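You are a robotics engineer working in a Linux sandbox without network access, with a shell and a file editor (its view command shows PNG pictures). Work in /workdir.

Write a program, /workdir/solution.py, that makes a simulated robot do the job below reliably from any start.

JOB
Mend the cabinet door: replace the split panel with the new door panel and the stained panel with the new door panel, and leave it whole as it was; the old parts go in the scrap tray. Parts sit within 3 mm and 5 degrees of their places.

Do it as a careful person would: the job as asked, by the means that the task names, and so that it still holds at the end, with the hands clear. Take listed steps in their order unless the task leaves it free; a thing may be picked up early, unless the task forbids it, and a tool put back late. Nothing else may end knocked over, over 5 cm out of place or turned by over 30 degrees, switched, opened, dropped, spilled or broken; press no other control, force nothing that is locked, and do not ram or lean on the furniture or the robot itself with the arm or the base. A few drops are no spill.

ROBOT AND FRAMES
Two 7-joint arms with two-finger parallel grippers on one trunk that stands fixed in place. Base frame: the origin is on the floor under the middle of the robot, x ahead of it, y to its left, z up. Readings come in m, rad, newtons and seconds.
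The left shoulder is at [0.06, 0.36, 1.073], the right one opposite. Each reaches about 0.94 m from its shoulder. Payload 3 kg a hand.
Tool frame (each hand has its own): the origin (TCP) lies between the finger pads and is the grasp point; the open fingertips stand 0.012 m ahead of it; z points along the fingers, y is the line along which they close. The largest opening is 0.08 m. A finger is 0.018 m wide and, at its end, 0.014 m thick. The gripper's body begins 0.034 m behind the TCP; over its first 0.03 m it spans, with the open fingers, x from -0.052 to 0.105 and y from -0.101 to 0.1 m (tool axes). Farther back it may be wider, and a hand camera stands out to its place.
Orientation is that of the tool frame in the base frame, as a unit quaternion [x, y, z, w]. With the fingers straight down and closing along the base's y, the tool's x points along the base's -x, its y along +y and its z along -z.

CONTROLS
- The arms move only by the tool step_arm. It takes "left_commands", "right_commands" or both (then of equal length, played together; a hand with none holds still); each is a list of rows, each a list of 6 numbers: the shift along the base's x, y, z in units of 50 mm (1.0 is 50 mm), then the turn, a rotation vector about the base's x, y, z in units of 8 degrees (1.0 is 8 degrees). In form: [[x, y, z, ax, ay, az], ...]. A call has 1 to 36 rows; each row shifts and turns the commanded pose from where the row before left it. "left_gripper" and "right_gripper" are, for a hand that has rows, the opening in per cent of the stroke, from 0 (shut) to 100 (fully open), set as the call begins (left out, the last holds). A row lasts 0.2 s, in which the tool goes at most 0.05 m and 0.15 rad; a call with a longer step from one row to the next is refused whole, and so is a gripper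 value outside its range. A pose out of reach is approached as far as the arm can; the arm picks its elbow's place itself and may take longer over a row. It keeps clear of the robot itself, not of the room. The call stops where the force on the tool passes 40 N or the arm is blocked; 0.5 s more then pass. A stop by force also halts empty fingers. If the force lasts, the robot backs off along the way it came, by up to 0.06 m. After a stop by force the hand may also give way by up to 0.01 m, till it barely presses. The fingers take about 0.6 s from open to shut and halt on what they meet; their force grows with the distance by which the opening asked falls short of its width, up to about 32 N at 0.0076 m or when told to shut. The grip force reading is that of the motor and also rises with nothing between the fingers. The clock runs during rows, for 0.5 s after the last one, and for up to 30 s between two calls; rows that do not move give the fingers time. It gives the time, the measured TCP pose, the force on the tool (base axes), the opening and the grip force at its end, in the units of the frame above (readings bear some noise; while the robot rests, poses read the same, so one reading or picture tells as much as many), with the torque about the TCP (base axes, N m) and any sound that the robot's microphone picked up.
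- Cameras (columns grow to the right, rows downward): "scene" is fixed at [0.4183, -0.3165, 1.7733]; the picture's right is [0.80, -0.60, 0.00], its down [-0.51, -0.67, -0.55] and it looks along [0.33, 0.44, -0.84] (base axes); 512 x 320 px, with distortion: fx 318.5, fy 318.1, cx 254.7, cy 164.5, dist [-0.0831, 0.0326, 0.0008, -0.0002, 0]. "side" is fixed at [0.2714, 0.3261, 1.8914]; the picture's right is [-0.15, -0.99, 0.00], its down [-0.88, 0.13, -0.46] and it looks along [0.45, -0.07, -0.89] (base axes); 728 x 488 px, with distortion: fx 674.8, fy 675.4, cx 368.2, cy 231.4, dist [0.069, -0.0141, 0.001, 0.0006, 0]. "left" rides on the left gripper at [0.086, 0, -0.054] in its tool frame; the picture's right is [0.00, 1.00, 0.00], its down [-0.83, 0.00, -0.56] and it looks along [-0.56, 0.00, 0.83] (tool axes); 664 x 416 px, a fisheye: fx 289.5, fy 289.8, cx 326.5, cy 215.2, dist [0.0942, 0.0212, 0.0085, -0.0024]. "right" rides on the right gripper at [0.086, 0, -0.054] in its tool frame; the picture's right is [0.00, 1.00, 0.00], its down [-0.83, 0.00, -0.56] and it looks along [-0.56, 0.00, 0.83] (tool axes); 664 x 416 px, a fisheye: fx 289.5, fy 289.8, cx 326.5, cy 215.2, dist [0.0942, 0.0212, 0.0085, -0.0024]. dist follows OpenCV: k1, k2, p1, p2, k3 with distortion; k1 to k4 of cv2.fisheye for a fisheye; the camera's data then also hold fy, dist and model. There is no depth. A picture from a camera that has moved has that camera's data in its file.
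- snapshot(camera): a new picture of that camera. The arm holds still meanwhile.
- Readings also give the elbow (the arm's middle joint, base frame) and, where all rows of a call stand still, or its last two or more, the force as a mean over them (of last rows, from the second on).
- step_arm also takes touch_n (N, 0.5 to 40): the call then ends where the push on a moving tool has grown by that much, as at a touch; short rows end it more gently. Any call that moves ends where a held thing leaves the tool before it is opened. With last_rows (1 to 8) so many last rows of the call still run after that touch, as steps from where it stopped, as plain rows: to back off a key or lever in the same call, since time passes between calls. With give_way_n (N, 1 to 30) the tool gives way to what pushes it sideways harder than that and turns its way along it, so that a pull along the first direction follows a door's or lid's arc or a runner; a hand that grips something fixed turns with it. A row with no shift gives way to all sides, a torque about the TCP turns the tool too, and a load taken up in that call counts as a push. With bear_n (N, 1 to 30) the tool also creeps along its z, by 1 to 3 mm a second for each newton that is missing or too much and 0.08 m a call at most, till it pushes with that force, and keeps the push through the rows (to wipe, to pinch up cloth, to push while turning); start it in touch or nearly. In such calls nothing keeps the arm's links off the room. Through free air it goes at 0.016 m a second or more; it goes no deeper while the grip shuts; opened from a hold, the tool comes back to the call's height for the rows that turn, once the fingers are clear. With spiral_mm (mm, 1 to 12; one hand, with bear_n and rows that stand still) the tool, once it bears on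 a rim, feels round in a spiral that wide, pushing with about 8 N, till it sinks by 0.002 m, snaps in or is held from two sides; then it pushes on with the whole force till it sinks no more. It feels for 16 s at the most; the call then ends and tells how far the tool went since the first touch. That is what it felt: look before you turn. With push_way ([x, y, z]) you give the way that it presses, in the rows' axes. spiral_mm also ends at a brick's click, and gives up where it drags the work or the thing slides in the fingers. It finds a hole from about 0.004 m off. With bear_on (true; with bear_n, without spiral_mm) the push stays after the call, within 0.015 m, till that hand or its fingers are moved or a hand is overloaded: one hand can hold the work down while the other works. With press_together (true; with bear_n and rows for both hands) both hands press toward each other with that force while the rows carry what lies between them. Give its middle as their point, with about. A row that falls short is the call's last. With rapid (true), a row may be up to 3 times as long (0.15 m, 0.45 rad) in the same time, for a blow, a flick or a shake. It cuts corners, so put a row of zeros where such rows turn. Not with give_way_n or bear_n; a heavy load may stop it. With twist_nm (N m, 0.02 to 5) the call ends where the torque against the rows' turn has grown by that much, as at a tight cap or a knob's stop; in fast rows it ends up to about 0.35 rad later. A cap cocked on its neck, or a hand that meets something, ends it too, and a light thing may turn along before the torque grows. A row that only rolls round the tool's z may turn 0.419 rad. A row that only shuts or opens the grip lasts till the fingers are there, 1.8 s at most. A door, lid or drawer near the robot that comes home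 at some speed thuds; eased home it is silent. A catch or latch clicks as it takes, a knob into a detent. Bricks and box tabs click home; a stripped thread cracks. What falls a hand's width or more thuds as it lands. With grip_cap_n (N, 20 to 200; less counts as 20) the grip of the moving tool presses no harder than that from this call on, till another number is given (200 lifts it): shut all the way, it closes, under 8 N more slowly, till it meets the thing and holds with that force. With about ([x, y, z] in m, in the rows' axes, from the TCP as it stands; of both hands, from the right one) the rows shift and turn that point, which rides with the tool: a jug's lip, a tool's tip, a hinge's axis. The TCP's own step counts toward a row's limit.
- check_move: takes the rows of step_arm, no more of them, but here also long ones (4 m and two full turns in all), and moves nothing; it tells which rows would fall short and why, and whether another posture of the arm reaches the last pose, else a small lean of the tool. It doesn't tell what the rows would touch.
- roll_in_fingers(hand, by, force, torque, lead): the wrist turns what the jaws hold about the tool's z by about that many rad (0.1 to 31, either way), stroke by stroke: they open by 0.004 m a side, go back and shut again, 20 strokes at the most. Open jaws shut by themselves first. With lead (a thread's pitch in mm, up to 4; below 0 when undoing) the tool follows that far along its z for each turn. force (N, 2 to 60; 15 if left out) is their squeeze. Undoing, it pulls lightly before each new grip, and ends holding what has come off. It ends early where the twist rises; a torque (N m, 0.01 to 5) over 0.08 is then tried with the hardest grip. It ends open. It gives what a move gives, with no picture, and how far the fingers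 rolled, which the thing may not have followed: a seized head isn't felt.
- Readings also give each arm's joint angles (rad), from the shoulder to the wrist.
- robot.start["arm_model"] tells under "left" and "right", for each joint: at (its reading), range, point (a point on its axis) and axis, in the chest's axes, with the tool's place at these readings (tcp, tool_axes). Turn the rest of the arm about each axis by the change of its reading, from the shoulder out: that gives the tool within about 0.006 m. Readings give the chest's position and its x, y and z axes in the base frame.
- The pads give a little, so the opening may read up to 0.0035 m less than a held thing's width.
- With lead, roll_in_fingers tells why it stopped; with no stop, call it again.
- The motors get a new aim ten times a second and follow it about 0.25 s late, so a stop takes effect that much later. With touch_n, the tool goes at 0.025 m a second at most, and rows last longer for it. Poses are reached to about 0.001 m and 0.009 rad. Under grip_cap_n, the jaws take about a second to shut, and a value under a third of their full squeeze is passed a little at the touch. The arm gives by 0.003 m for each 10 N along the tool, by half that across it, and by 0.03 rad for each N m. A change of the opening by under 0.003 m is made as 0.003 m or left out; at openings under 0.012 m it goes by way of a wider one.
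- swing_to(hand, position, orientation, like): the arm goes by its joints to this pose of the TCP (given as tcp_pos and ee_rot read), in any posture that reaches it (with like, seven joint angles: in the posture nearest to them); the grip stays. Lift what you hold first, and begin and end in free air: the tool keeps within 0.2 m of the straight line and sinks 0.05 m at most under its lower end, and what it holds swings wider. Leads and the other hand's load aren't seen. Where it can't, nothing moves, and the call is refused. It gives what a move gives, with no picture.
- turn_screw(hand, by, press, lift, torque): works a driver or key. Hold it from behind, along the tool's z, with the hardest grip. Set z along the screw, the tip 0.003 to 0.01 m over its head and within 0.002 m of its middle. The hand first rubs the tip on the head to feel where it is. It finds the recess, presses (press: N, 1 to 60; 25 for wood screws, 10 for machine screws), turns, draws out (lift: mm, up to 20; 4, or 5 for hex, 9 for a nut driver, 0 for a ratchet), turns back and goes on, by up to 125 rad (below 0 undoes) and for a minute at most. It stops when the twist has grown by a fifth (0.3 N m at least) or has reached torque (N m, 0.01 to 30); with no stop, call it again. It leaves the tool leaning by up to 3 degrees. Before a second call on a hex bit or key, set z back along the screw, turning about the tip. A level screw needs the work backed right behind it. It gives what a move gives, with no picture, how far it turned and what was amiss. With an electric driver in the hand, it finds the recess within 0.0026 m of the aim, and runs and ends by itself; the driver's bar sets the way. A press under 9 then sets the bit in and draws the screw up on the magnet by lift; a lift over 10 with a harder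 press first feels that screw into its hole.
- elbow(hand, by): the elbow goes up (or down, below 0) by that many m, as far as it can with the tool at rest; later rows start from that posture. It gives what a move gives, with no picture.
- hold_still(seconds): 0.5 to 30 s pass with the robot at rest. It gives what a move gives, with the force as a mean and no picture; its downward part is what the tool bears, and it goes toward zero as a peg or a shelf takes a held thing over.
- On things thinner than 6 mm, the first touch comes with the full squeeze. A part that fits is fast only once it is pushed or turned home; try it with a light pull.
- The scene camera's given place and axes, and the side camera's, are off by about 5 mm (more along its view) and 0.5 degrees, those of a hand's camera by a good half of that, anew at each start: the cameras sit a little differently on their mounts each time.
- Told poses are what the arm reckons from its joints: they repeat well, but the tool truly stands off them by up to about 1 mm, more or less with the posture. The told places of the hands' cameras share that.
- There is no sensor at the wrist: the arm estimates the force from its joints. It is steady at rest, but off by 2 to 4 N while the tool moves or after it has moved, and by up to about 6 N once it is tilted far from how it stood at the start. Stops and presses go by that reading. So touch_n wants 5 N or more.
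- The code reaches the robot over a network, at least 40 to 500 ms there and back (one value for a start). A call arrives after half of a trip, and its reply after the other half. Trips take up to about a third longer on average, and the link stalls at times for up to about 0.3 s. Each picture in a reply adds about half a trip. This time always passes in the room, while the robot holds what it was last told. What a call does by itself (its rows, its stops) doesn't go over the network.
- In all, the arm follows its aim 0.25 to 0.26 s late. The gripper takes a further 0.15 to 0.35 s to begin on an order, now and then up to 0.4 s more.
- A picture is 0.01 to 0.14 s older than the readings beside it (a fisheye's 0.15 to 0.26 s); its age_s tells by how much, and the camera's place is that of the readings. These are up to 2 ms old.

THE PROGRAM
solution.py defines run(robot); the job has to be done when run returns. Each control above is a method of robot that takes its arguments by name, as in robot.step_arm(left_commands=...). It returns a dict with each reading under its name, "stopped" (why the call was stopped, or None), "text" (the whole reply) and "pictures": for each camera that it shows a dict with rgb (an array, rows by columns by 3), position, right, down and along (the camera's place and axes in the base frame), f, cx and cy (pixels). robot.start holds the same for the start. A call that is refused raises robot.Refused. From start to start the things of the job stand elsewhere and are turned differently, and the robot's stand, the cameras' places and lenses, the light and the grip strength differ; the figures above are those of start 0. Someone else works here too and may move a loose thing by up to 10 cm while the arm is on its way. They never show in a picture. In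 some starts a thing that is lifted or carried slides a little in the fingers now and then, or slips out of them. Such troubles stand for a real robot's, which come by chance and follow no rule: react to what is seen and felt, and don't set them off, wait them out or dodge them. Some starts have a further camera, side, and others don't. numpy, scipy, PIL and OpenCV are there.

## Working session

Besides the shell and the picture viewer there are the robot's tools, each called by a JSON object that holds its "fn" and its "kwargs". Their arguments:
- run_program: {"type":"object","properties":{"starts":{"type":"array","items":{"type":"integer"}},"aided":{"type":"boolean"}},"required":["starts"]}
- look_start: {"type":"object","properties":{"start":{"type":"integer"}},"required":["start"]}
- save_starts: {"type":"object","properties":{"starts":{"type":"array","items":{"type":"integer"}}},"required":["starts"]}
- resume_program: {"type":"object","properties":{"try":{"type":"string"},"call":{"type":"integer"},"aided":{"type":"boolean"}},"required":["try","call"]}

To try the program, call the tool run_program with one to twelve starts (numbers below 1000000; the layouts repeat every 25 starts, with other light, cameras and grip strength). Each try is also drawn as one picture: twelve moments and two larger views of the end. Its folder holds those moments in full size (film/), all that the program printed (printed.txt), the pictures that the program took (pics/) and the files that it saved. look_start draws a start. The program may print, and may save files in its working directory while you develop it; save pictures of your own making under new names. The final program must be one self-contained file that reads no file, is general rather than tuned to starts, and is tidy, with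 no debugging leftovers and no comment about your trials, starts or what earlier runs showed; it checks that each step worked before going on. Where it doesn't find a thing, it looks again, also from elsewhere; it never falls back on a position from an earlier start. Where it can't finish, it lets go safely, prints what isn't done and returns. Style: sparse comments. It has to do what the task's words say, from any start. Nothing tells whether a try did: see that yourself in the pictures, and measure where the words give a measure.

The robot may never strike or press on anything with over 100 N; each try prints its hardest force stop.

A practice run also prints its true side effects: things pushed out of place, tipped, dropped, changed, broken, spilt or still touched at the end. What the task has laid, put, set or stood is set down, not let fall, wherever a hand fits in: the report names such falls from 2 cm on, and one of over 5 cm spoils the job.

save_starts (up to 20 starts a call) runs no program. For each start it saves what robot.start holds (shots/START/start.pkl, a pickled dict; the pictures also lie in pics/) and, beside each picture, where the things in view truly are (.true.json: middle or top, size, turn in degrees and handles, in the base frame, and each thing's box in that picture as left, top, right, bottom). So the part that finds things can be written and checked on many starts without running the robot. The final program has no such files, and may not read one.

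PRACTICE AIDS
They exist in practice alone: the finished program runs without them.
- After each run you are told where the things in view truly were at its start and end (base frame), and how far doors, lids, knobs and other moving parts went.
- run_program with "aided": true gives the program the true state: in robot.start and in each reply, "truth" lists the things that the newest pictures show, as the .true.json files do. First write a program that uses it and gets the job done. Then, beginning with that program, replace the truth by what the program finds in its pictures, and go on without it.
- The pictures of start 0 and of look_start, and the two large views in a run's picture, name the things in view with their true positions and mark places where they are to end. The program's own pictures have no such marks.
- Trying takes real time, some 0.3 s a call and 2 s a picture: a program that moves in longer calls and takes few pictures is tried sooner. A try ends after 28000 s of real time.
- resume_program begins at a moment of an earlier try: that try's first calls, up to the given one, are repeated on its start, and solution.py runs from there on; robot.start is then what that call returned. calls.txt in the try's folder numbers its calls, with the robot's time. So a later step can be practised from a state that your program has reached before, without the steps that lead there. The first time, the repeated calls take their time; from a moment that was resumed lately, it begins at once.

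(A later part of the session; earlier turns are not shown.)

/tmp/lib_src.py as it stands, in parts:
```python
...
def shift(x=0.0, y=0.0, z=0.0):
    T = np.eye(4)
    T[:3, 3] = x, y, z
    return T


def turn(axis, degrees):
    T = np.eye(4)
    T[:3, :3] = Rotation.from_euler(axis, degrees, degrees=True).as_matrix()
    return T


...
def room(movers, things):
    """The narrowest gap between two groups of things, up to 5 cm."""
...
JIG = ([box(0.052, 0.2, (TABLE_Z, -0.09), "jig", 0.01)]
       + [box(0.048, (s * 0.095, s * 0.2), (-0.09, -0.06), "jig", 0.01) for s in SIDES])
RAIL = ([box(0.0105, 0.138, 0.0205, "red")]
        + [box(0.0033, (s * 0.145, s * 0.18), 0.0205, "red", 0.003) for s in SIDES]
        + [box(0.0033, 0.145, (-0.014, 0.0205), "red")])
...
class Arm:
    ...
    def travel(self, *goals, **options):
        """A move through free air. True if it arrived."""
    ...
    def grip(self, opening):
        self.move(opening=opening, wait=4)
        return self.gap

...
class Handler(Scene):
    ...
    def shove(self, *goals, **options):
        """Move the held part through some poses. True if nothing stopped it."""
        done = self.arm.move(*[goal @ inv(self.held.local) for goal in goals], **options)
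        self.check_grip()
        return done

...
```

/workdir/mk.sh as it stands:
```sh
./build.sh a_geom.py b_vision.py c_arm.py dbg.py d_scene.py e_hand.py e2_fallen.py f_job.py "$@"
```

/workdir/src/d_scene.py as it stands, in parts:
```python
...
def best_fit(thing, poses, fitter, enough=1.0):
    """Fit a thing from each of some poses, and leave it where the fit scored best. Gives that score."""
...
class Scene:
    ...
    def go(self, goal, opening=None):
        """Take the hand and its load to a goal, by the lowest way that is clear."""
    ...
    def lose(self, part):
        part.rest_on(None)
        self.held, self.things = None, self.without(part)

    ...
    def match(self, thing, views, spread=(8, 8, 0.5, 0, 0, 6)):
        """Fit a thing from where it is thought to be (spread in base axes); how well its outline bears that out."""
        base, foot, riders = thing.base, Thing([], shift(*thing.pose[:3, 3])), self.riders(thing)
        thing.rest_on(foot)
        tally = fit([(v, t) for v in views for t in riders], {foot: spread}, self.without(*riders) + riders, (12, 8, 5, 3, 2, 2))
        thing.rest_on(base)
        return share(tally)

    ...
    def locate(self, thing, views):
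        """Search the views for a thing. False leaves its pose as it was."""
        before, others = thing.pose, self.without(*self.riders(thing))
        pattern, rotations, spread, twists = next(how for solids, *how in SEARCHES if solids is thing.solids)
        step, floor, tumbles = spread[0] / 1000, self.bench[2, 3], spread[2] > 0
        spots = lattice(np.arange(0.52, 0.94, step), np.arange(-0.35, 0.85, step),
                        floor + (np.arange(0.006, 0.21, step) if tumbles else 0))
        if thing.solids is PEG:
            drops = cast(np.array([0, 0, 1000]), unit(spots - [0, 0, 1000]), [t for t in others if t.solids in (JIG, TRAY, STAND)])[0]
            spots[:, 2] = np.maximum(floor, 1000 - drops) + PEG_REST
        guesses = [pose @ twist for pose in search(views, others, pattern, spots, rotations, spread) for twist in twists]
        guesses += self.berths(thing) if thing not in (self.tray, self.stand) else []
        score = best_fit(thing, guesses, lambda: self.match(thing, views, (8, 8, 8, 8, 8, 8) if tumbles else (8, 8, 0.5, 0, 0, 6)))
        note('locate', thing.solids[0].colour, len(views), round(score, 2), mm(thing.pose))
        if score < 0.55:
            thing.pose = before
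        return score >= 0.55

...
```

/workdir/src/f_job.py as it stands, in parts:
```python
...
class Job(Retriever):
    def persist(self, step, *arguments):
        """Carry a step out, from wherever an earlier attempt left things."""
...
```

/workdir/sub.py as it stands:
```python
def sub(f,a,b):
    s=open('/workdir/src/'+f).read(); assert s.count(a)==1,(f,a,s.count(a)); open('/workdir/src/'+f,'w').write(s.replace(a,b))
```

```bash
cd /workdir && cat exp.py ex/rec1.py ex/rec2.py ex/rec3.py; cat lg.sh brief.sh; cat pv.py
```

```text
"exp.py RUN CALL file : solution.py = the library + the belief at that call + the experiment's body(job)"
import sys,subprocess; from off import *
run,call,f=sys.argv[1],int(sys.argv[2]),sys.argv[3]
S=state(run,call); subprocess.run('./mk.sh',shell=True)
open('solution.py','a').write('\nSTATE = %r\n'%S+'''
def run(robot):
    J = Job(robot)
    A=[J.frame,J.rail,*J.pegs,*J.panels,J.tray,J.stand,*J.spares]
    get=lambda i: None if i is None else J.arm if i=='arm' else A[i]
    for t,(l,b) in zip(A,STATE['things']): t.local,t.base=np.array(l),get(b)
    J.door=np.array(STATE['door']); J.held=get(STATE['held']); J.things=[J.things[1]]+[t for t,k in zip(A,STATE['known']) if k]; J.held_gap=STATE['gap']
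    for a,m in zip((J.arm,J.eye),STATE['mounts']): a.mount.pose=np.array(m)
    body(J)
'''+open(f).read())
def body(J):
    J.lose(J.panels[0])
    try: J.persist(J.scrap, 0)
    except Trouble as t: print('TROUBLE', t)
def body(J):
    p = J.held
    J.go(shift(-0.02, 0.1, -0.04) @ J.arm.pose @ turn('x', 8))
    J.arm.grip(0.06); J.lose(p)
    try: J.persist(J.fit_panel, p, 0)
    except Trouble as t: print('TROUBLE', t)
def body(J):
    p = J.held
    J.go(shift(0.025, 0, 0.02) @ J.arm.pose @ turn('x', 12))
    J.arm.grip(0.06); J.lose(p)
    try: J.persist(J.fit_rail)
    except Trouble as t: print('TROUBLE', t)
#!/bin/bash
# lg.sh RUN [from [to]] : log without plain travels
awk -v a=${2:-0} -v b=${3:-99999} '/^#/{n=substr($1,2)+0} n>=a&&n<=b' runs/$1/log.txt | sed 's/ hardest press of base, trunk or arm so far: [0-9]* N//; s/stopped in row [0-9]* ([a-z]* hand): the force on the tool changed.*/TOUCH/; s/; the commanded.*//; s/:[0-9]*//g; s/<persist//' | awk '!/^#/ || !/travel<go|travel<inspect/ || /stopped|leant|heard/' | sed 's/  */ /g' | cut -c1-170
#!/bin/bash
# compact lines per run
for r in "$@"; do echo "== $r $(cat runs/$r/printed.txt | head -3 | cut -c1-120 | tr '\n' ' ')"; awk '/^#/{n=$1; if($0~/passed its limit|held thing/) print "  ",n,"FORCE/LOST",$3; next} /^(MISS|DROP)/{print "  ",n,$0} /^snap/{s=s substr($2,1,1)} /^peg out/{s=s " " $4 " "} /^feed/{f=f " " $3} /^gauge/{if(!g||$2<g)g=$2} /^match (set|tray)/{if(!ms||$3<ms)ms=$3; next} /^match/{if(!m||$3<m)m=$3} /^seated/{if(!se||$2<se)se=$2} /^locate (brown|red|pale)/{print "  ",n,$0} END{print "   pegs",s,"| short",f,"| min gauge",g,"match",m,"set",ms,"seated",se}' runs/$r/log.txt | sed 's/  */ /g' | cut -c1-200; done
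"pv.py RUN x0 y0 x1 y1 zoom cols [first last]: crops of all snapshots of the last run (rotated 180)"
import sys,os; from off import *
run=sys.argv[1]; run=sorted(os.listdir('runs'))[-1] if run=='-' else run
x0,y0,x1,y1=map(int,sys.argv[2:6]); z=float(sys.argv[6]); n=int(sys.argv[7])
ims=[]
for e in log(run):
    if e['control']=='snapshot':
        im=list(e['pictures'].values())[0]['rgb'][y0:y1,x0:x1][::-1,::-1]
        ims.append(cv2.resize((255*(im/255.)**.7).astype(np.uint8),None,fx=z,fy=z,interpolation=cv2.INTER_CUBIC))
if len(sys.argv)>8: ims=ims[int(sys.argv[8]):int(sys.argv[9])]
save('a',grid(ims,n)); print(len(ims))
```

```bash
cd /workdir && cat off.py; ls runs | tail -30; ls bak
```

```text
"offline helpers: load the src parts, rebuild Views from logs, overlay"
import pickle, numpy as np, cv2, os
import tools
from tools import save, grid
def lib(*parts):
    g={}
    src=''.join(open('/workdir/src/'+p).read() for p in parts)
    open('/tmp/lib_src.py','w').write(src)
    exec(compile(src,'/tmp/lib_src.py','exec'),g); return g
def log(run):
    out=[]
    with open(f'/workdir/runs/{run}/log.pkl','rb') as f:
        while True:
            try: out.append(pickle.load(f))
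            except EOFError: return out
class Fake:
    def __init__(s,start): s.start=start
def views(G,run,L=None,use_mounts=False):
    L=L or log(run); cell=G['Cell'](Fake(L[0])); V=[]
    for i,e in enumerate(L):
        if e['control']=='snapshot':
            cell.reply=e; arm=getattr(cell,e['args']['camera']); other=cell.right if arm is cell.left else cell.left; cell.left.update(); cell.right.update(); v=G["View"](e["pictures"][arm.name],arm.mount,arm.gap,G["hand_things"](other.pose,other.gap)); v.n=i+1; v.arm=arm.name; v.tcp=arm.pose; v.gap=arm.gap; v.where=e['where']; v.truth=e.get('truth')
            if use_mounts: v.mount=G['Thing']([],e['mounts'][arm.name=='right'])
            V.append(v)
    return cell,V
def true_scene(G,s):
    T=tools.truth(s%25); sh,turn=G['shift'],G['turn']; Th=G['Thing']
    g=lambda n:[t for t in T if t['name']==n]
    D=sh(0.71,g('door rail')[0]['centre'][1],0.842)
    return D,T
def overlay(G,v,things,scene=(),z=2,crop=None,flip=True,gam=0.8,borders=0):
    im=np.ascontiguousarray((255*np.clip(v.picture['rgb']/255.,0,1)**gam).astype(np.uint8))
    x0,y0,x1,y1=crop or (0,0,im.shape[1],im.shape[0])
    x0,y0=max(int(x0),0),max(int(y0),0); x1,y1=int(x1),int(y1)
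    im=np.pad(im,((0,600),(0,600),(0,0)))[y0:y1,x0:x1]
    im=cv2.resize(im,None,fx=z,fy=z,interpolation=cv2.INTER_CUBIC)
    cols=[(255,255,0),(0,255,255),(255,0,255),(0,0,255),(255,128,0),(0,255,0)]
    for k,t in enumerate(things):
        p,n=v.outline(t,list(scene))
        if not len(p): continue
        at=v.project(G['carry'](t.pose,p))
        for q in at: cv2.circle(im,tuple(int(round(c*16)) for c in ((q-[x0,y0]+.5)*z-.5)),16,cols[k%6],-1,cv2.LINE_AA,4)
        if borders:
            o,f=v.borders(at,n,t.solids[0].colour,borders)
            for q in (at+o[:,None]*n)[f]: cv2.circle(im,tuple(int(round(c*16)) for c in ((q-[x0,y0]+.5)*z-.5)),12,(255,0,0),-1,cv2.LINE_AA,4)
    return np.ascontiguousarray(im[::-1,::-1]) if flip else im
def truth_things(G,s):
    T=tools.truth(s%25); sh,turn,Th=G['shift'],G['turn'],G['Thing']
    g=lambda n:[t for t in T if t['name']==n]
    D=sh(0.71,g('door rail')[0]['centre'][1],0.842)
    new=[t for t in g('door panel') if t['centre'][2]<0.82]
    c=np.mean([t['centre'] for t in new],0)
    S=sh(c[0],c[1],0.74)@turn('z',new[0]['yaw']+90)
    t=g('scrap tray inside')[0]; Y=sh(t['top'][0],t['top'][1],0.74)@turn('z',t['yaw']+90)
    W=dict(frame=Th(G['FRAME'],D),jig=Th(G['JIG'],D),rail=Th(G['RAIL'],D@G['RAIL_SEAT']),stand=Th(G['STAND'],S),tray=Th(G['TRAY'],Y))
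    for i,p in enumerate(G['PANEL_SEATS']): W['p%d'%i]=Th(G['PANEL'],D@p)
    for i,p in enumerate(G['PEG_SEATS']): W['g%d'%i]=Th(G['PEG'],D@p)
    for i,p in enumerate(G['STAND_SEATS']): W['n%d'%i]=Th(G['PANEL'],S@p)
    return W
def zoom(G,v,P,things,scene=(),r=66,size=450,borders=0):
    c=np.clip(v.project(np.asarray(P,float)).round(),r,[664-r,416-r])
    im=overlay(G,v,things,scene,z=size/(2*r),crop=(c[0]-r,c[1]-r,c[0]+r,c[1]+r),borders=borders)[:size,:size]
    return np.pad(im,((0,size-im.shape[0]),(0,size-im.shape[1]),(0,0)))
ALL=('a_geom.py','b_vision.py','c_arm.py','dbg.py','d_scene.py','e_hand.py','e2_fallen.py','f_job.py')
def job(s,G=None):
    G=G or lib(*ALL); G['note']=lambda *a: None
    J=G['Job'](Fake(tools.start(s%25))); W=truth_things(G,s)
    J.door=J.frame.pose=W['frame'].pose; J.tray.pose=W['tray'].pose; J.stand.pose=W['stand'].pose
    J.things+=[J.tray,J.stand]+J.spares
    return G,J
class Stop(Exception): pass
class Replay:
    "feeds the logged replies back, whatever is asked; stops at call `upto` or when the kind of call differs"
    class Refused(Exception): pass
    def __init__(s,run,upto=10**6):
        s.L=log(run); s.n=0; s.upto=upto; s.start=tools.start(int(run.split('start')[1])%25)
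    def _next(s,c):
        if s.n>=min(len(s.L),s.upto): raise Stop(s.n)
        if s.L[s.n]['control']!=c:
            if c=='step_arm': return s.L[s.n-1]
            s.n+=1; return s._next(c)
        s.n+=1; return s.L[s.n-1]
    def step_arm(s,**a): return s._next('step_arm')
    def snapshot(s,**a): return s._next('snapshot')
def replay(run,upto=10**6,hooks={},own=True,notes=None):
    "own: use the run's own solution.py. hooks: {method: f(G,J,R,orig,*args)}"
    if own:
        G={}; src=open(f'/workdir/runs/{run}/solution.py').read(); exec(compile(src,f'/workdir/runs/{run}/solution.py','exec'),G)
    else: G=lib(*ALL)
    if '_call' in G: G['Cell'].call=G['_call']
    R=Replay(run,upto); G['note']=(lambda *a: print('#%d'%R.n,*a)) if notes else (lambda *a: None)
    J=G['Job'](R)
    for k,f in hooks.items():
        setattr(J,k,(lambda f,o: lambda *a,**kw: f(G,J,R,o,*a,**kw))(f,getattr(J,k)))
    try: J.mend()
    except (Stop,G['Trouble']) as e: print('replay ended',repr(e))
    return G,J,R
def state(run,call):
    "the program's belief right after the given call (just before the next one), as a literal"
    G,J,R=replay(run,upto=call)
    A=[J.frame,J.rail,*J.pegs,*J.panels,J.tray,J.stand,*J.spares]
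    ix=lambda b: None if b is None else 'arm' if b is J.arm else [i for i,t in enumerate(A) if t is b][0]
    return dict(things=[(t.local.tolist(),ix(t.base)) for t in A],known=[t in J.things for t in A],gap=J.held_gap,door=J.door.tolist(),held=ix(J.held),
                mounts=[a.mount.pose.tolist() for a in (J.arm,J.eye)])
def job_at(run,call,G=None):
    "a Job of the present code with the belief that an earlier run had at a call"
    S=state(run,call); G=G or lib(*ALL); G['note']=lambda *a: print(*a)
    L=log(run); J=G['Job'](Fake({**L[0],**[e for e in L[:call] if e['control']!='snapshot'][-1]}))
    A=[J.frame,J.rail,*J.pegs,*J.panels,J.tray,J.stand,*J.spares]
    get=lambda i: None if i is None else J.arm if i=='arm' else A[i]
    for t,(l,b) in zip(A,S['things']): t.local,t.base=np.array(l),get(b)
    J.door=np.array(S['door']); J.held=get(S['held']); J.things=[J.things[1]]+[t for t,k in zip(A,S['known']) if k]; J.held_gap=S['gap']
    for a,m in zip((J.arm,J.eye),S['mounts']): a.mount.pose=np.array(m)
    return G,J
def plan_map(G,J,ways=()):
    im=np.zeros((400,900,3),np.uint8); px=lambda q:(int((1.1-q[1])*550),int((1.15-q[0])*550))
    for q in np.r_[J.clutter,J.brink]: cv2.circle(im,px(q),2,(255,255,255) if q[2]>.76 else (80,80,255),-1)
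    for th,col in [(t,(255,160,0)) for t in J.things]+[(t,(0,255,0)) for t in ways]:
        for so in th.solids: cv2.polylines(im,[cv2.convexHull(np.array([px(q) for q in G['carry'](th.pose,so.corners)]))],True,col,1)
    return im
def replay_exp(run,upto=10**6,own=True,notes=True):
    "replay an exp.py run; returns (G, J)"
    src=open(f'/workdir/runs/{run}/solution.py').read(); G={}
    if own: exec(compile(src,f'/workdir/runs/{run}/solution.py','exec'),G)
    else: G=lib(*ALL); exec(src[src.index('\nSTATE = '):],G)
    G['Cell'].call=G['_call']; R=Replay(run,upto); R.start={**R.start,**R.L[0]}
    G['note']=(lambda *a: print('#%d'%R.n,*a)) if notes else (lambda *a: None)
    got=[]; body=G['body']; G['body']=lambda J:(got.append(J),body(J))
    try: G['run'](R)
    except (Stop,G['Trouble']) as e: print('replay ended',repr(e))
    return G,got[0]
021_start35
022_start25
023_start25
024_start25
025_start25
026_start25
027_start25
028_start25
029_start25
030_start36
030_start37
030_start38
030_start39
030_start40
030_start41
030_start48
030_start52
030_start55
030_start56
030_start58
030_start59
031_start25
032_start25
033_start25
034_start25
035_start25
036_start25
037_start59
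038_start36
039_start36
e_job_v2.py
v1
v2
v3
v3b
```

```bash
cd /workdir && python3 exp.py 030_start37 84 ex/rec2.py && ./lg.sh 030_start37 70 100
```

```text
replay ended Stop(84)
#71 166s scrap<mend l [0.7449, 0.0028, 0.8303] F [1.2, -0.3, 1.8] g 0.0118
#72 168s scrap<mend l [0.7451, 0.0032, 0.8188] F [2.1, -0.9, 2.1] g 0.0118
feed tray 0.8
#73 170s scrap<mend l [0.7451, 0.0032, 0.8185] F [1.7, -0.3, 2.6] g 0.03
#74 172s scrap<mend l [0.7451, 0.0032, 0.8184] F [1.8, -0.3, 2.4] g 0.0551
#75 173s scrap<mend l [0.7451, 0.0032, 0.8183] F [1.6, -0.4, 2.4] g 0.0799
#76 177s scrap<mend l [0.7084, -0.0033, 0.7929] F [1.0, -0.5, 1.4] g 0.0799
#77 180s travel<scrap l [0.7085, -0.0029, 0.8831] F [0.6, -0.7, 3.1] g 0.0799
match tray 0.91 [-29.7 -4.3 3.7]
match tan 0.78 0.8 0.2
grip [ 0. 20. 27.5 0. 0. 0. ] 0.012
#81 188s travel<grasp<pick l [0.7177, 0.6132, 0.8691] F [-0.2, -0.2, 1.0] g 0.034
#82 191s grasp<pick<fit_panel l [0.7177, 0.6132, 0.8298] F [0.9, -0.6, 1.5] g 0.034
#83 193s grip<grasp<pick l [0.7177, 0.6133, 0.8297] F [1.9, 0.2, 1.4] g 0.0118
#84 196s shove<pick<fit_panel l [0.7168, 0.6122, 0.8898] F [0.1, 0.0, 1.7] g 0.0118
gauge 0.79 [-0.1 2.3 0.6 -0.2 0.1 -0.1]
#92 217s travel<fit_panel l [0.7112, 0.3739, 1.0216] F [0.3, -2.2, 0.4] g 0.0118
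#93 224s shove<fit_panel l [0.7103, 0.3745, 0.9947] F [3.3, -0.1, 1.4] g 0.0118
#94 230s shove<fit_panel l [0.7104, 0.374, 0.9743] F [0.8, 3.0, 0.4] g 0.0118
#95 237s shove<fit_panel l [0.711, 0.373, 0.9479] F [0.1, 0.3, 0.7] g 0.0118
#96 243s shove<fit_panel l [0.7111, 0.3732, 0.8686] F [0.2, 0.9, 5.6] g 0.0118
feed short 0.4
#97 246s grip<let_go<settle l [0.7111, 0.3732, 0.8686] F [0.9, 0.6, 2.0] g 0.034
#98 248s travel<let_go<settle l [0.711, 0.3732, 0.9266] F [0.4, -0.5, 0.4] g 0.034
seated 0.76 [-0. -0. -0.7 -0.7 0. -0. ]
```

{"fn": "resume_program", "kwargs": {"try": "030_start37", "call": 84, "aided": true}}

```text
start 37: the program ran to its end; ended at 328 s after 43 calls; force stops 0; side effects: none; picture: runs/040_start37/film.png
truly, at the start (base frame, m): door rail middle [0.71, 0.29, 0.911], turned -90.0 degrees; door panel middle [0.71, 0.595, 0.802], turned -112.0 degrees; door panel middle [0.766, 0.573, 0.802], turned -112.0 degrees; door panel middle [0.71, 0.189, 0.841], turned -90.0 degrees; walnut peg middle [0.7, 0.449, 0.911], turned -90.0 degrees; walnut peg middle [0.7, 0.131, 0.911], turned -90.0 degrees; split panel middle [0.71, 0.391, 0.841], turned -90.0 degrees; stained panel middle [0.71, 0.29, 0.841], turned -90.0 degrees; scrap tray inside top [0.739, -0.066, 0.746], turned -80.0 degrees; scrap tray middle [0.739, -0.066, 0.757], turned -80.0 degrees
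truly, at the end (base frame, m): door rail middle [0.587, 0.289, 0.761], turned -90.0 degrees; door panel middle [0.71, 0.392, 0.841], turned 90.0 degrees; door panel middle [0.766, 0.573, 0.802], turned -112.0 degrees; door panel middle [0.709, 0.189, 0.841], turned -90.0 degrees; walnut peg middle [0.631, 0.406, 0.747], turned -90.0 degrees; walnut peg middle [0.631, 0.172, 0.747], turned -90.0 degrees; split panel middle [0.758, -0.017, 0.752], turned 97.0 degrees; stained panel middle [0.71, 0.291, 0.841], turned -90.0 degrees; scrap tray inside top [0.739, -0.065, 0.746], turned -80.0 degrees; panelled door frame middle [0.71, 0.29, 0.842], turned -90.0 degrees; panel stand middle [0.738, 0.584, 0.764], turned -112.0 degrees
```

```bash
cd /workdir && ./lg.sh 040_start37; cat runs/040_start37/printed.txt
```

```text
#2 201s grip<body l [0.6969, 0.7126, 0.8495] F [-0.2, 0.4, 1.9] g 0.0599
locate pale 3 0.95 [665.3 691.8 745.7 31.7 86.3 -36.4]
match pale 0.79 1.0 0.0
locate scoop left [ 669.4 696. 754.8 -66.1 -166.1 4.8]
#11 226s travel<scoop<retrieve l [0.6691, 0.6954, 0.7749] F [0.8, -0.2, 1.6] g 0.0799
#12 229s scoop<retrieve<pick l [0.6695, 0.6953, 0.7565] F [0.7, -1.0, 4.1] g 0.0799
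#13 232s scoop<retrieve<pick l [0.6707, 0.6973, 0.7619] F [1.1, 1.9, 11.9] g 0.0666
#14 238s scoop<retrieve<pick l [0.6535, 0.6783, 0.7925] F [1.5, 0.3, 23.5] g 0.0596
#15 244s scoop<retrieve<pick l [0.6444, 0.6676, 0.8239] F [0.0, -0.5, 24.8] g 0.0081
#16 246s grip<scoop<retrieve l [0.6454, 0.6681, 0.8253] F [0.7, -0.7, 2.0] g 0.0218
#17 248s scoop<retrieve<pick l [0.6417, 0.6667, 0.7988] F [0.1, -0.9, 1.8] g 0.0218
#18 250s scoop<retrieve<pick l [0.6417, 0.6666, 0.7987] F [1.4, -0.6, 0.7] g 0.0118
#19 252s shove<scoop<retrieve l [0.6413, 0.6666, 0.8287] F [0.6, -0.9, -0.3] g 0.0118
locate swing [ 623.9 729.9 798.8 0.4 -180. 0. ] [587.4 729.7 802.8 -0.2 102. 0.2] [ 0. -20. 36.5 12. 0. 0. ]
#21 258s turn_upright<pick<fit_panel l [0.6238, 0.7293, 0.7989] F [0.9, -0.6, 1.6] g 0.0118 TOUCH
#22 260s grip<turn_upright<pick l [0.6238, 0.7293, 0.7989] F [1.1, -0.5, 1.6] g 0.02
#23 263s turn_upright<pick<fit_panel l [0.5884, 0.7304, 0.8027] F [1.0, -1.3, 2.6] g 0.02
#24 267s travel<turn_upright<pick l [0.5878, 0.7304, 0.8032] F [2.2, -0.2, 4.4] g 0.02
#25 269s grip<turn_upright<pick l [0.588, 0.7303, 0.8034] F [2.7, 0.1, 4.4] g 0.0115
#26 272s shove<turn_upright<pick l [0.5885, 0.7303, 0.8436] F [2.4, -0.3, 3.9] g 0.0115
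gauge 0.78 [-0.3 0.3 0.5 0.4 0.1 0.2]
#33 289s travel<fit_panel l [0.7104, 0.3724, 1.0315] F [0.9, -0.6, 0.7] g 0.0115
#34 296s shove<fit_panel l [0.7105, 0.3723, 1.0034] F [0.4, -1.7, 1.2] g 0.0115
#35 303s shove<fit_panel l [0.7105, 0.3716, 0.9829] F [0.6, -0.7, 1.1] g 0.0115
#36 309s shove<fit_panel l [0.7105, 0.3711, 0.9569] F [1.8, -1.1, -0.7] g 0.0115
#37 316s shove<fit_panel l [0.7105, 0.3711, 0.8778] F [-1.3, -0.6, 4.9] g 0.0115
feed short 0.4
#38 318s grip<let_go<settle l [0.7105, 0.3711, 0.8778] F [-0.1, -1.3, 0.4] g 0.0337
#39 320s travel<let_go<settle l [0.711, 0.3587, 0.9343] F [1.3, -1.4, -0.7] g 0.0337
#40 321s travel<let_go<settle l [0.7103, 0.3599, 0.9348] F [1.3, -1.1, -1.0] g 0.0337
seated 0.76 [ 0. 0.1 -0.8 -0.5 -0. -0. ]
```

View /workdir/runs/040_start37/film.png

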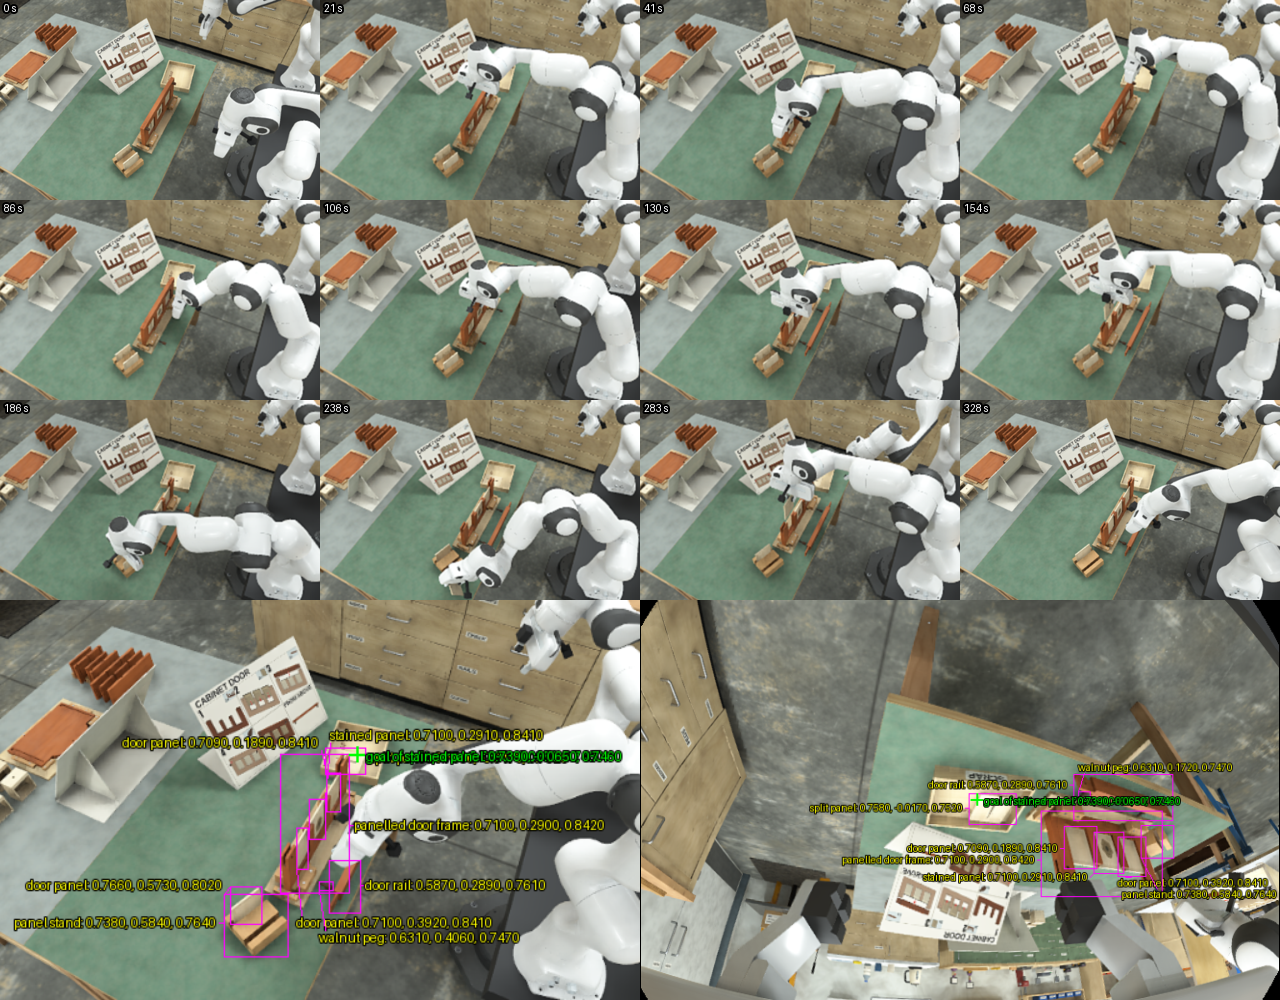

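```bash
cd /workdir; ./lg.sh 030_start37 143 152; python3 exp.py 030_start37 147 ex/rec3.py
```

```text
#144 367s travel<grasp<pick l [0.5875, 0.2885, 0.7962] F [1.4, -1.4, 1.1] g 0.0425
#145 370s grasp<pick<fit_rail l [0.5879, 0.2881, 0.7552] F [1.3, -0.4, 0.8] g 0.0425
#146 372s grip<grasp<pick l [0.5878, 0.2881, 0.7553] F [0.1, -2.0, 0.4] g 0.0211
#147 375s shove<pick<fit_rail l [0.5877, 0.2881, 0.7951] F [1.0, -0.9, 0.6] g 0.0211
gauge 0.91 [-0. 2.1 1. -0.3 -0.1 -0.1]
replay ended Stop(147)
```

{"fn": "resume_program", "kwargs": {"try": "030_start37", "call": 147, "aided": true}}

```text
start 37: the program crashed; ended at 378 s after 2 calls; force stops 1, the hardest at 40 N; side effects: door rail is still touched; door panel2 is still touched; picture: runs/041_start37/film.png
truly, at the start (base frame, m): door rail middle [0.71, 0.29, 0.911], turned -90.0 degrees; door panel middle [0.71, 0.595, 0.802], turned -112.0 degrees; door panel middle [0.766, 0.573, 0.802], turned -112.0 degrees; door panel middle [0.71, 0.189, 0.841], turned -90.0 degrees; walnut peg middle [0.7, 0.449, 0.911], turned -90.0 degrees; walnut peg middle [0.7, 0.131, 0.911], turned -90.0 degrees; split panel middle [0.71, 0.391, 0.841], turned -90.0 degrees; stained panel middle [0.71, 0.29, 0.841], turned -90.0 degrees; scrap tray inside top [0.739, -0.066, 0.746], turned -80.0 degrees; scrap tray middle [0.739, -0.066, 0.757], turned -80.0 degrees
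truly, at the end (base frame, m): door rail middle [0.6, 0.287, 0.84], turned -89.0 degrees; door panel middle [0.711, 0.39, 0.841], turned 90.0 degrees; door panel middle [0.711, 0.289, 0.841], turned -90.0 degrees; door panel middle [0.71, 0.188, 0.841], turned -90.0 degrees; walnut peg middle [0.631, 0.406, 0.747], turned -90.0 degrees; walnut peg middle [0.631, 0.172, 0.747], turned -90.0 degrees; split panel middle [0.758, -0.017, 0.752], turned 97.0 degrees; stained panel middle [0.772, -0.092, 0.755], turned -81.0 degrees; scrap tray inside top [0.739, -0.065, 0.746], turned -80.0 degrees; panelled door frame middle [0.71, 0.289, 0.842], turned -90.0 degrees; panel stand middle [0.738, 0.584, 0.764], turned -112.0 degrees; scrap tray middle [0.739, -0.065, 0.757], turned -80.0 degrees
Traceback (most recent call last):
  File "solution.py", line 1668, in run
    body(J)
    ~~~~^^^
  File "solution.py", line 1671, in body
    J.go(shift(0.025, 0, 0.02) @ J.arm.pose @ turn('x', 12))
    ~~~~^^^^^^^^^^^^^^^^^^^^^^^^^^^^^^^^^^^^^^^^^^^^^^^^^^^^
  File "solution.py", line 753, in go
    raise Miss("the arm did not get where it was sent")
<run_path>.Miss: the arm did not get where it was sent
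```

```bash
cd /workdir && cat > ex/rec3.py <<'EOF'
def body(J):
    p = J.held
    J.go(shift(0.0, 0, 0.13) @ J.arm.pose)
    J.go(shift(0.022, 0, 0.0) @ J.arm.pose @ turn('x', 6))
    J.arm.grip(0.06); J.lose(p)
    try: J.persist(J.fit_rail)
    except Trouble as t: print('TROUBLE', t)
EOF
python3 exp.py 030_start37 147 ex/rec3.py; cat /tmp/t16b.py
```

```text
replay ended Stop(147)
import sys,time; sys.path.insert(0,'/workdir')
from off import *
G=None
def gs(g): m=mm(g@inv(ALONG)); R=(g@inv(ALONG))[:3,:3]; return 'd%.0f y%.0f t%.0f %s'%(54.5-m[2],m[1],np.degrees(np.arcsin(R[1,2])),'F' if R[0,0]<0 else '')
for s in range(25):
    G,J=job(s,G); globals().update({k:v for k,v in G.items() if not k.startswith('__')})
    out=[]; t0=time.time()
    if s==0: print(mm(J.choose(J.rail)[0]), mm(J.choose(J.pegs[0])[0]), J.clear_height(J.rail,J.rail.pose))
    J.rail.base=None; J.rail.pose=J.bench@shift(-.123,0,.021)
    for g,y in zip(J.pegs,(.12,-.12)): g.base=None; g.pose=J.bench@shift(-.08,y,.0074)
    for i,q in zip((0,1),sorted(J.spares,key=lambda p:p.pose[0,3])):
        p=J.panels[i]; grip,w=J.choose(p)
        if s==0: out.append(gs(grip))
        p.base,p.local,J.held=J.arm,inv(grip),p
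        try:
            path,foot=J.scrap_plan(); out.append('tray%s'%mm(inv(J.tray.pose)@foot)[[0,1,5]].round().astype(int)+' low %.0f'%(1000*(path[-2][2,3]-foot[2,3])))
            p.base=J.tray; p.pose=foot
        except Trouble as t: out.append('FAIL'); p.base=J.tray; p.pose=J.tray.pose
        J.held=None
        try:
            g,w=J.choose(q,PANEL_SEATS[i]); out.append(gs(g)+' %.3f'%J.arm.posture(q.pose@g)[0]); q.base=J.frame; q.local=PANEL_SEATS[i]
        except Trouble as t: out.append('FAIL')
    if s==0: print(mm(J.choose(J.rail,RAIL_SEAT)[0])); J.rail.pose=J.door@RAIL_SEAT; print(mm(J.choose(J.pegs[0])[0]))
    print(s,' | '.join(out),'%.1fs'%(time.time()-t0))
```

{"fn": "resume_program", "kwargs": {"try": "030_start37", "call": 147, "aided": true}}

```text
start 37: the program ran to its end; ended at 433 s after 17 calls; force stops 0; side effects: door rail on the floor; picture: runs/042_start37/film.png
truly, at the start (base frame, m): door rail middle [0.71, 0.29, 0.911], turned -90.0 degrees; door panel middle [0.71, 0.595, 0.802], turned -112.0 degrees; door panel middle [0.766, 0.573, 0.802], turned -112.0 degrees; door panel middle [0.71, 0.189, 0.841], turned -90.0 degrees; walnut peg middle [0.7, 0.449, 0.911], turned -90.0 degrees; walnut peg middle [0.7, 0.131, 0.911], turned -90.0 degrees; split panel middle [0.71, 0.391, 0.841], turned -90.0 degrees; stained panel middle [0.71, 0.29, 0.841], turned -90.0 degrees; scrap tray inside top [0.739, -0.066, 0.746], turned -80.0 degrees; scrap tray middle [0.739, -0.066, 0.757], turned -80.0 degrees
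truly, at the end (base frame, m): door rail middle [0.468, 0.241, 0.01], turned -117.0 degrees; door panel middle [0.71, 0.39, 0.841], turned 90.0 degrees; door panel middle [0.71, 0.289, 0.841], turned -90.0 degrees; door panel middle [0.71, 0.188, 0.841], turned -90.0 degrees; walnut peg middle [0.631, 0.406, 0.747], turned -90.0 degrees; walnut peg middle [0.631, 0.172, 0.747], turned -90.0 degrees; split panel middle [0.758, -0.017, 0.752], turned 97.0 degrees; stained panel middle [0.772, -0.092, 0.755], turned -81.0 degrees; scrap tray inside top [0.739, -0.065, 0.746], turned -80.0 degrees; panelled door frame middle [0.71, 0.289, 0.842], turned -90.0 degrees; panel stand middle [0.738, 0.584, 0.764], turned -112.0 degrees
TROUBLE a fallen part is out of reach
```

```bash
cd /workdir && ./lg.sh 042_start37; python3 pv.py - 0 0 664 416 0.7 3
```

```text
#3 380s grip<body l [0.6095, 0.2875, 0.9247] F [2.0, -0.4, 0.9] g 0.0599 heard thud, thud
locate red 3 0.32 [717.2 288.8 910.8 0. 1.3 0.2]
locate red 4 0.32 [755.6 564.4 784.1 -34.2 -15.1 -19.4]
locate red 5 0.05 [710.1 288.5 904.4 0.3 -1.8 2.2]
locate red 6 0.31 [740.1 422.7 732.6 9.8 -11.6 -14.1]
locate red 7 0.91 [ 715.1 289.5 770.2 0.2 -166.5 0.4]
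7
```

View /workdir/v/a.png

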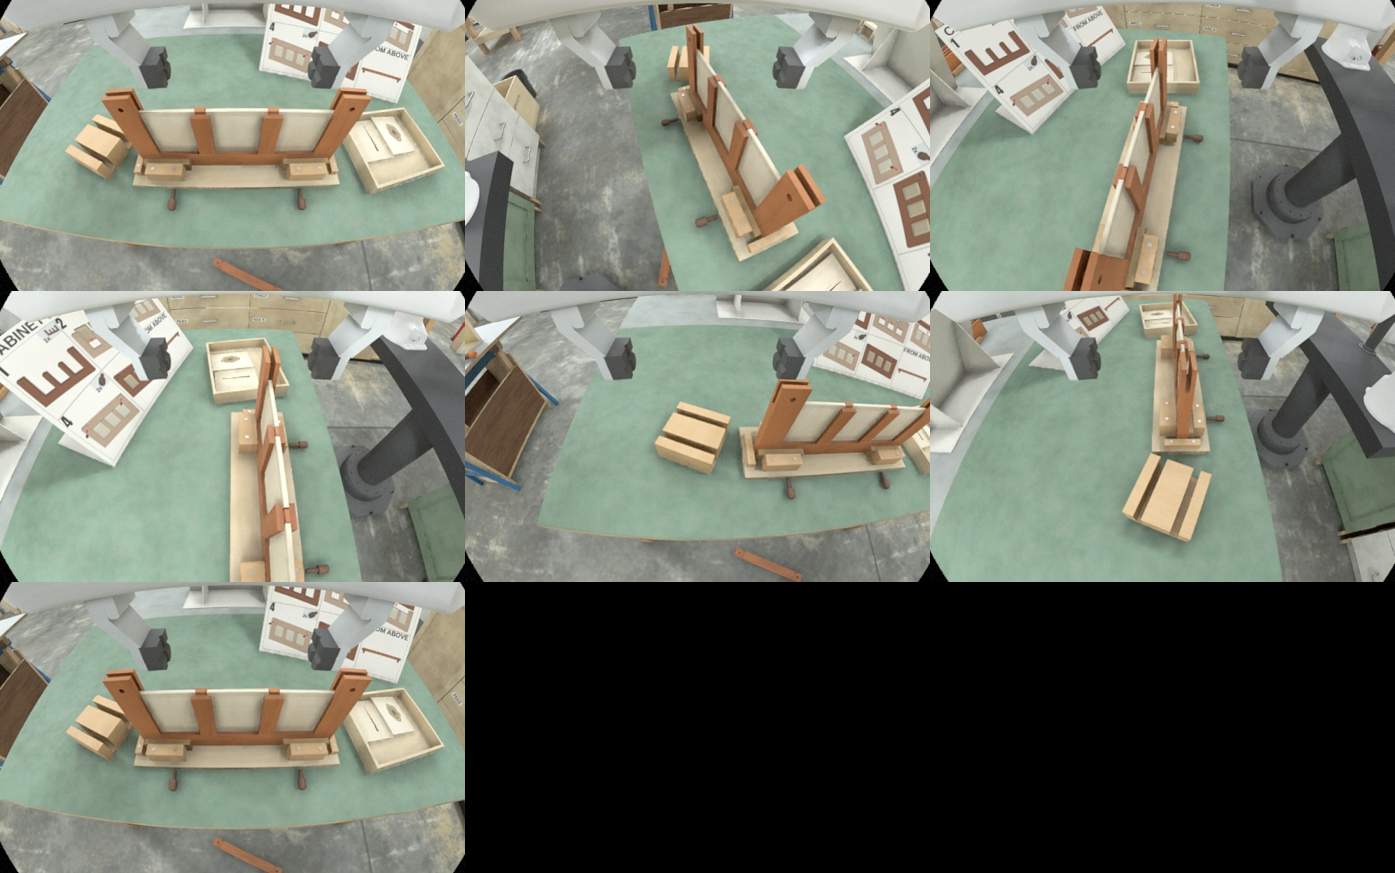

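```bash
cd /workdir && python3 - <<'EOF'
from sub import sub
sub('d_scene.py','''        score = best_fit(thing, guesses, lambda: self.match(thing, views, (8, 8, 8, 8, 8, 8) if tumbles else (8, 8, 0.5, 0, 0, 6)))
''','''
        def fitter():
            score = self.match(thing, views, (8, 8, 8, 8, 8, 8) if tumbles else (8, 8, 0.5, 0, 0, 6))
            return score * (thing.solids is not RAIL or room([thing], [t for t in others if t.solids is JIG]) > -0.005)

        score = best_fit(thing, guesses, fitter)
''')
EOF
cat > ex/rec3.py <<'EOF'
def body(J):
    p = J.held
    T = shift(0.02, 0.01, -0.022) @ p.pose @ turn('z', 3)
    T = shift(*T[:3,3]) @ turn('y', -40) @ shift(*-T[:3,3]) @ T
    J.shove(T, pace=0.01)
    J.arm.grip(0.07); J.lose(p)
    J.arm.travel(J.arm.aim @ shift(z=-0.06), pace=0.01)
    try: J.persist(J.fit_rail)
    except Trouble as t: print('TROUBLE', t)
EOF
python3 exp.py 030_start37 147 ex/rec3.py; cat sub.py
```

```text
replay ended Stop(147)
def sub(f,a,b):
    s=open('/workdir/src/'+f).read(); assert s.count(a)==1,(f,a,s.count(a)); open('/workdir/src/'+f,'w').write(s.replace(a,b))
```

{"fn": "resume_program", "kwargs": {"try": "030_start37", "call": 147, "aided": true}}

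```text
start 37: the program ran to its end; ended at 507 s after 62 calls; force stops 0; side effects: door rail is still touched; picture: runs/043_start37/film.png
truly, at the start (base frame, m): door rail middle [0.71, 0.29, 0.911], turned -90.0 degrees; door panel middle [0.71, 0.595, 0.802], turned -112.0 degrees; door panel middle [0.766, 0.573, 0.802], turned -112.0 degrees; door panel middle [0.71, 0.189, 0.841], turned -90.0 degrees; walnut peg middle [0.7, 0.449, 0.911], turned -90.0 degrees; walnut peg middle [0.7, 0.131, 0.911], turned -90.0 degrees; split panel middle [0.71, 0.391, 0.841], turned -90.0 degrees; stained panel middle [0.71, 0.29, 0.841], turned -90.0 degrees; scrap tray inside top [0.739, -0.066, 0.746], turned -80.0 degrees; scrap tray middle [0.739, -0.066, 0.757], turned -80.0 degrees
truly, at the end (base frame, m): door rail middle [0.706, 0.306, 1.156], turned 76.0 degrees; door panel middle [0.71, 0.39, 0.841], turned 90.0 degrees; door panel middle [0.71, 0.289, 0.841], turned -90.0 degrees; door panel middle [0.71, 0.188, 0.841], turned -90.0 degrees; walnut peg middle [0.635, 0.406, 0.747], turned -90.0 degrees; walnut peg middle [0.641, 0.158, 0.752], turned -55.0 degrees; split panel middle [0.758, -0.017, 0.752], turned 97.0 degrees; stained panel middle [0.772, -0.092, 0.755], turned -81.0 degrees; scrap tray inside top [0.739, -0.065, 0.746], turned -80.0 degrees; panelled door frame middle [0.71, 0.289, 0.842], turned -90.0 degrees
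TROUBLE the arm did not get where it was sent
```

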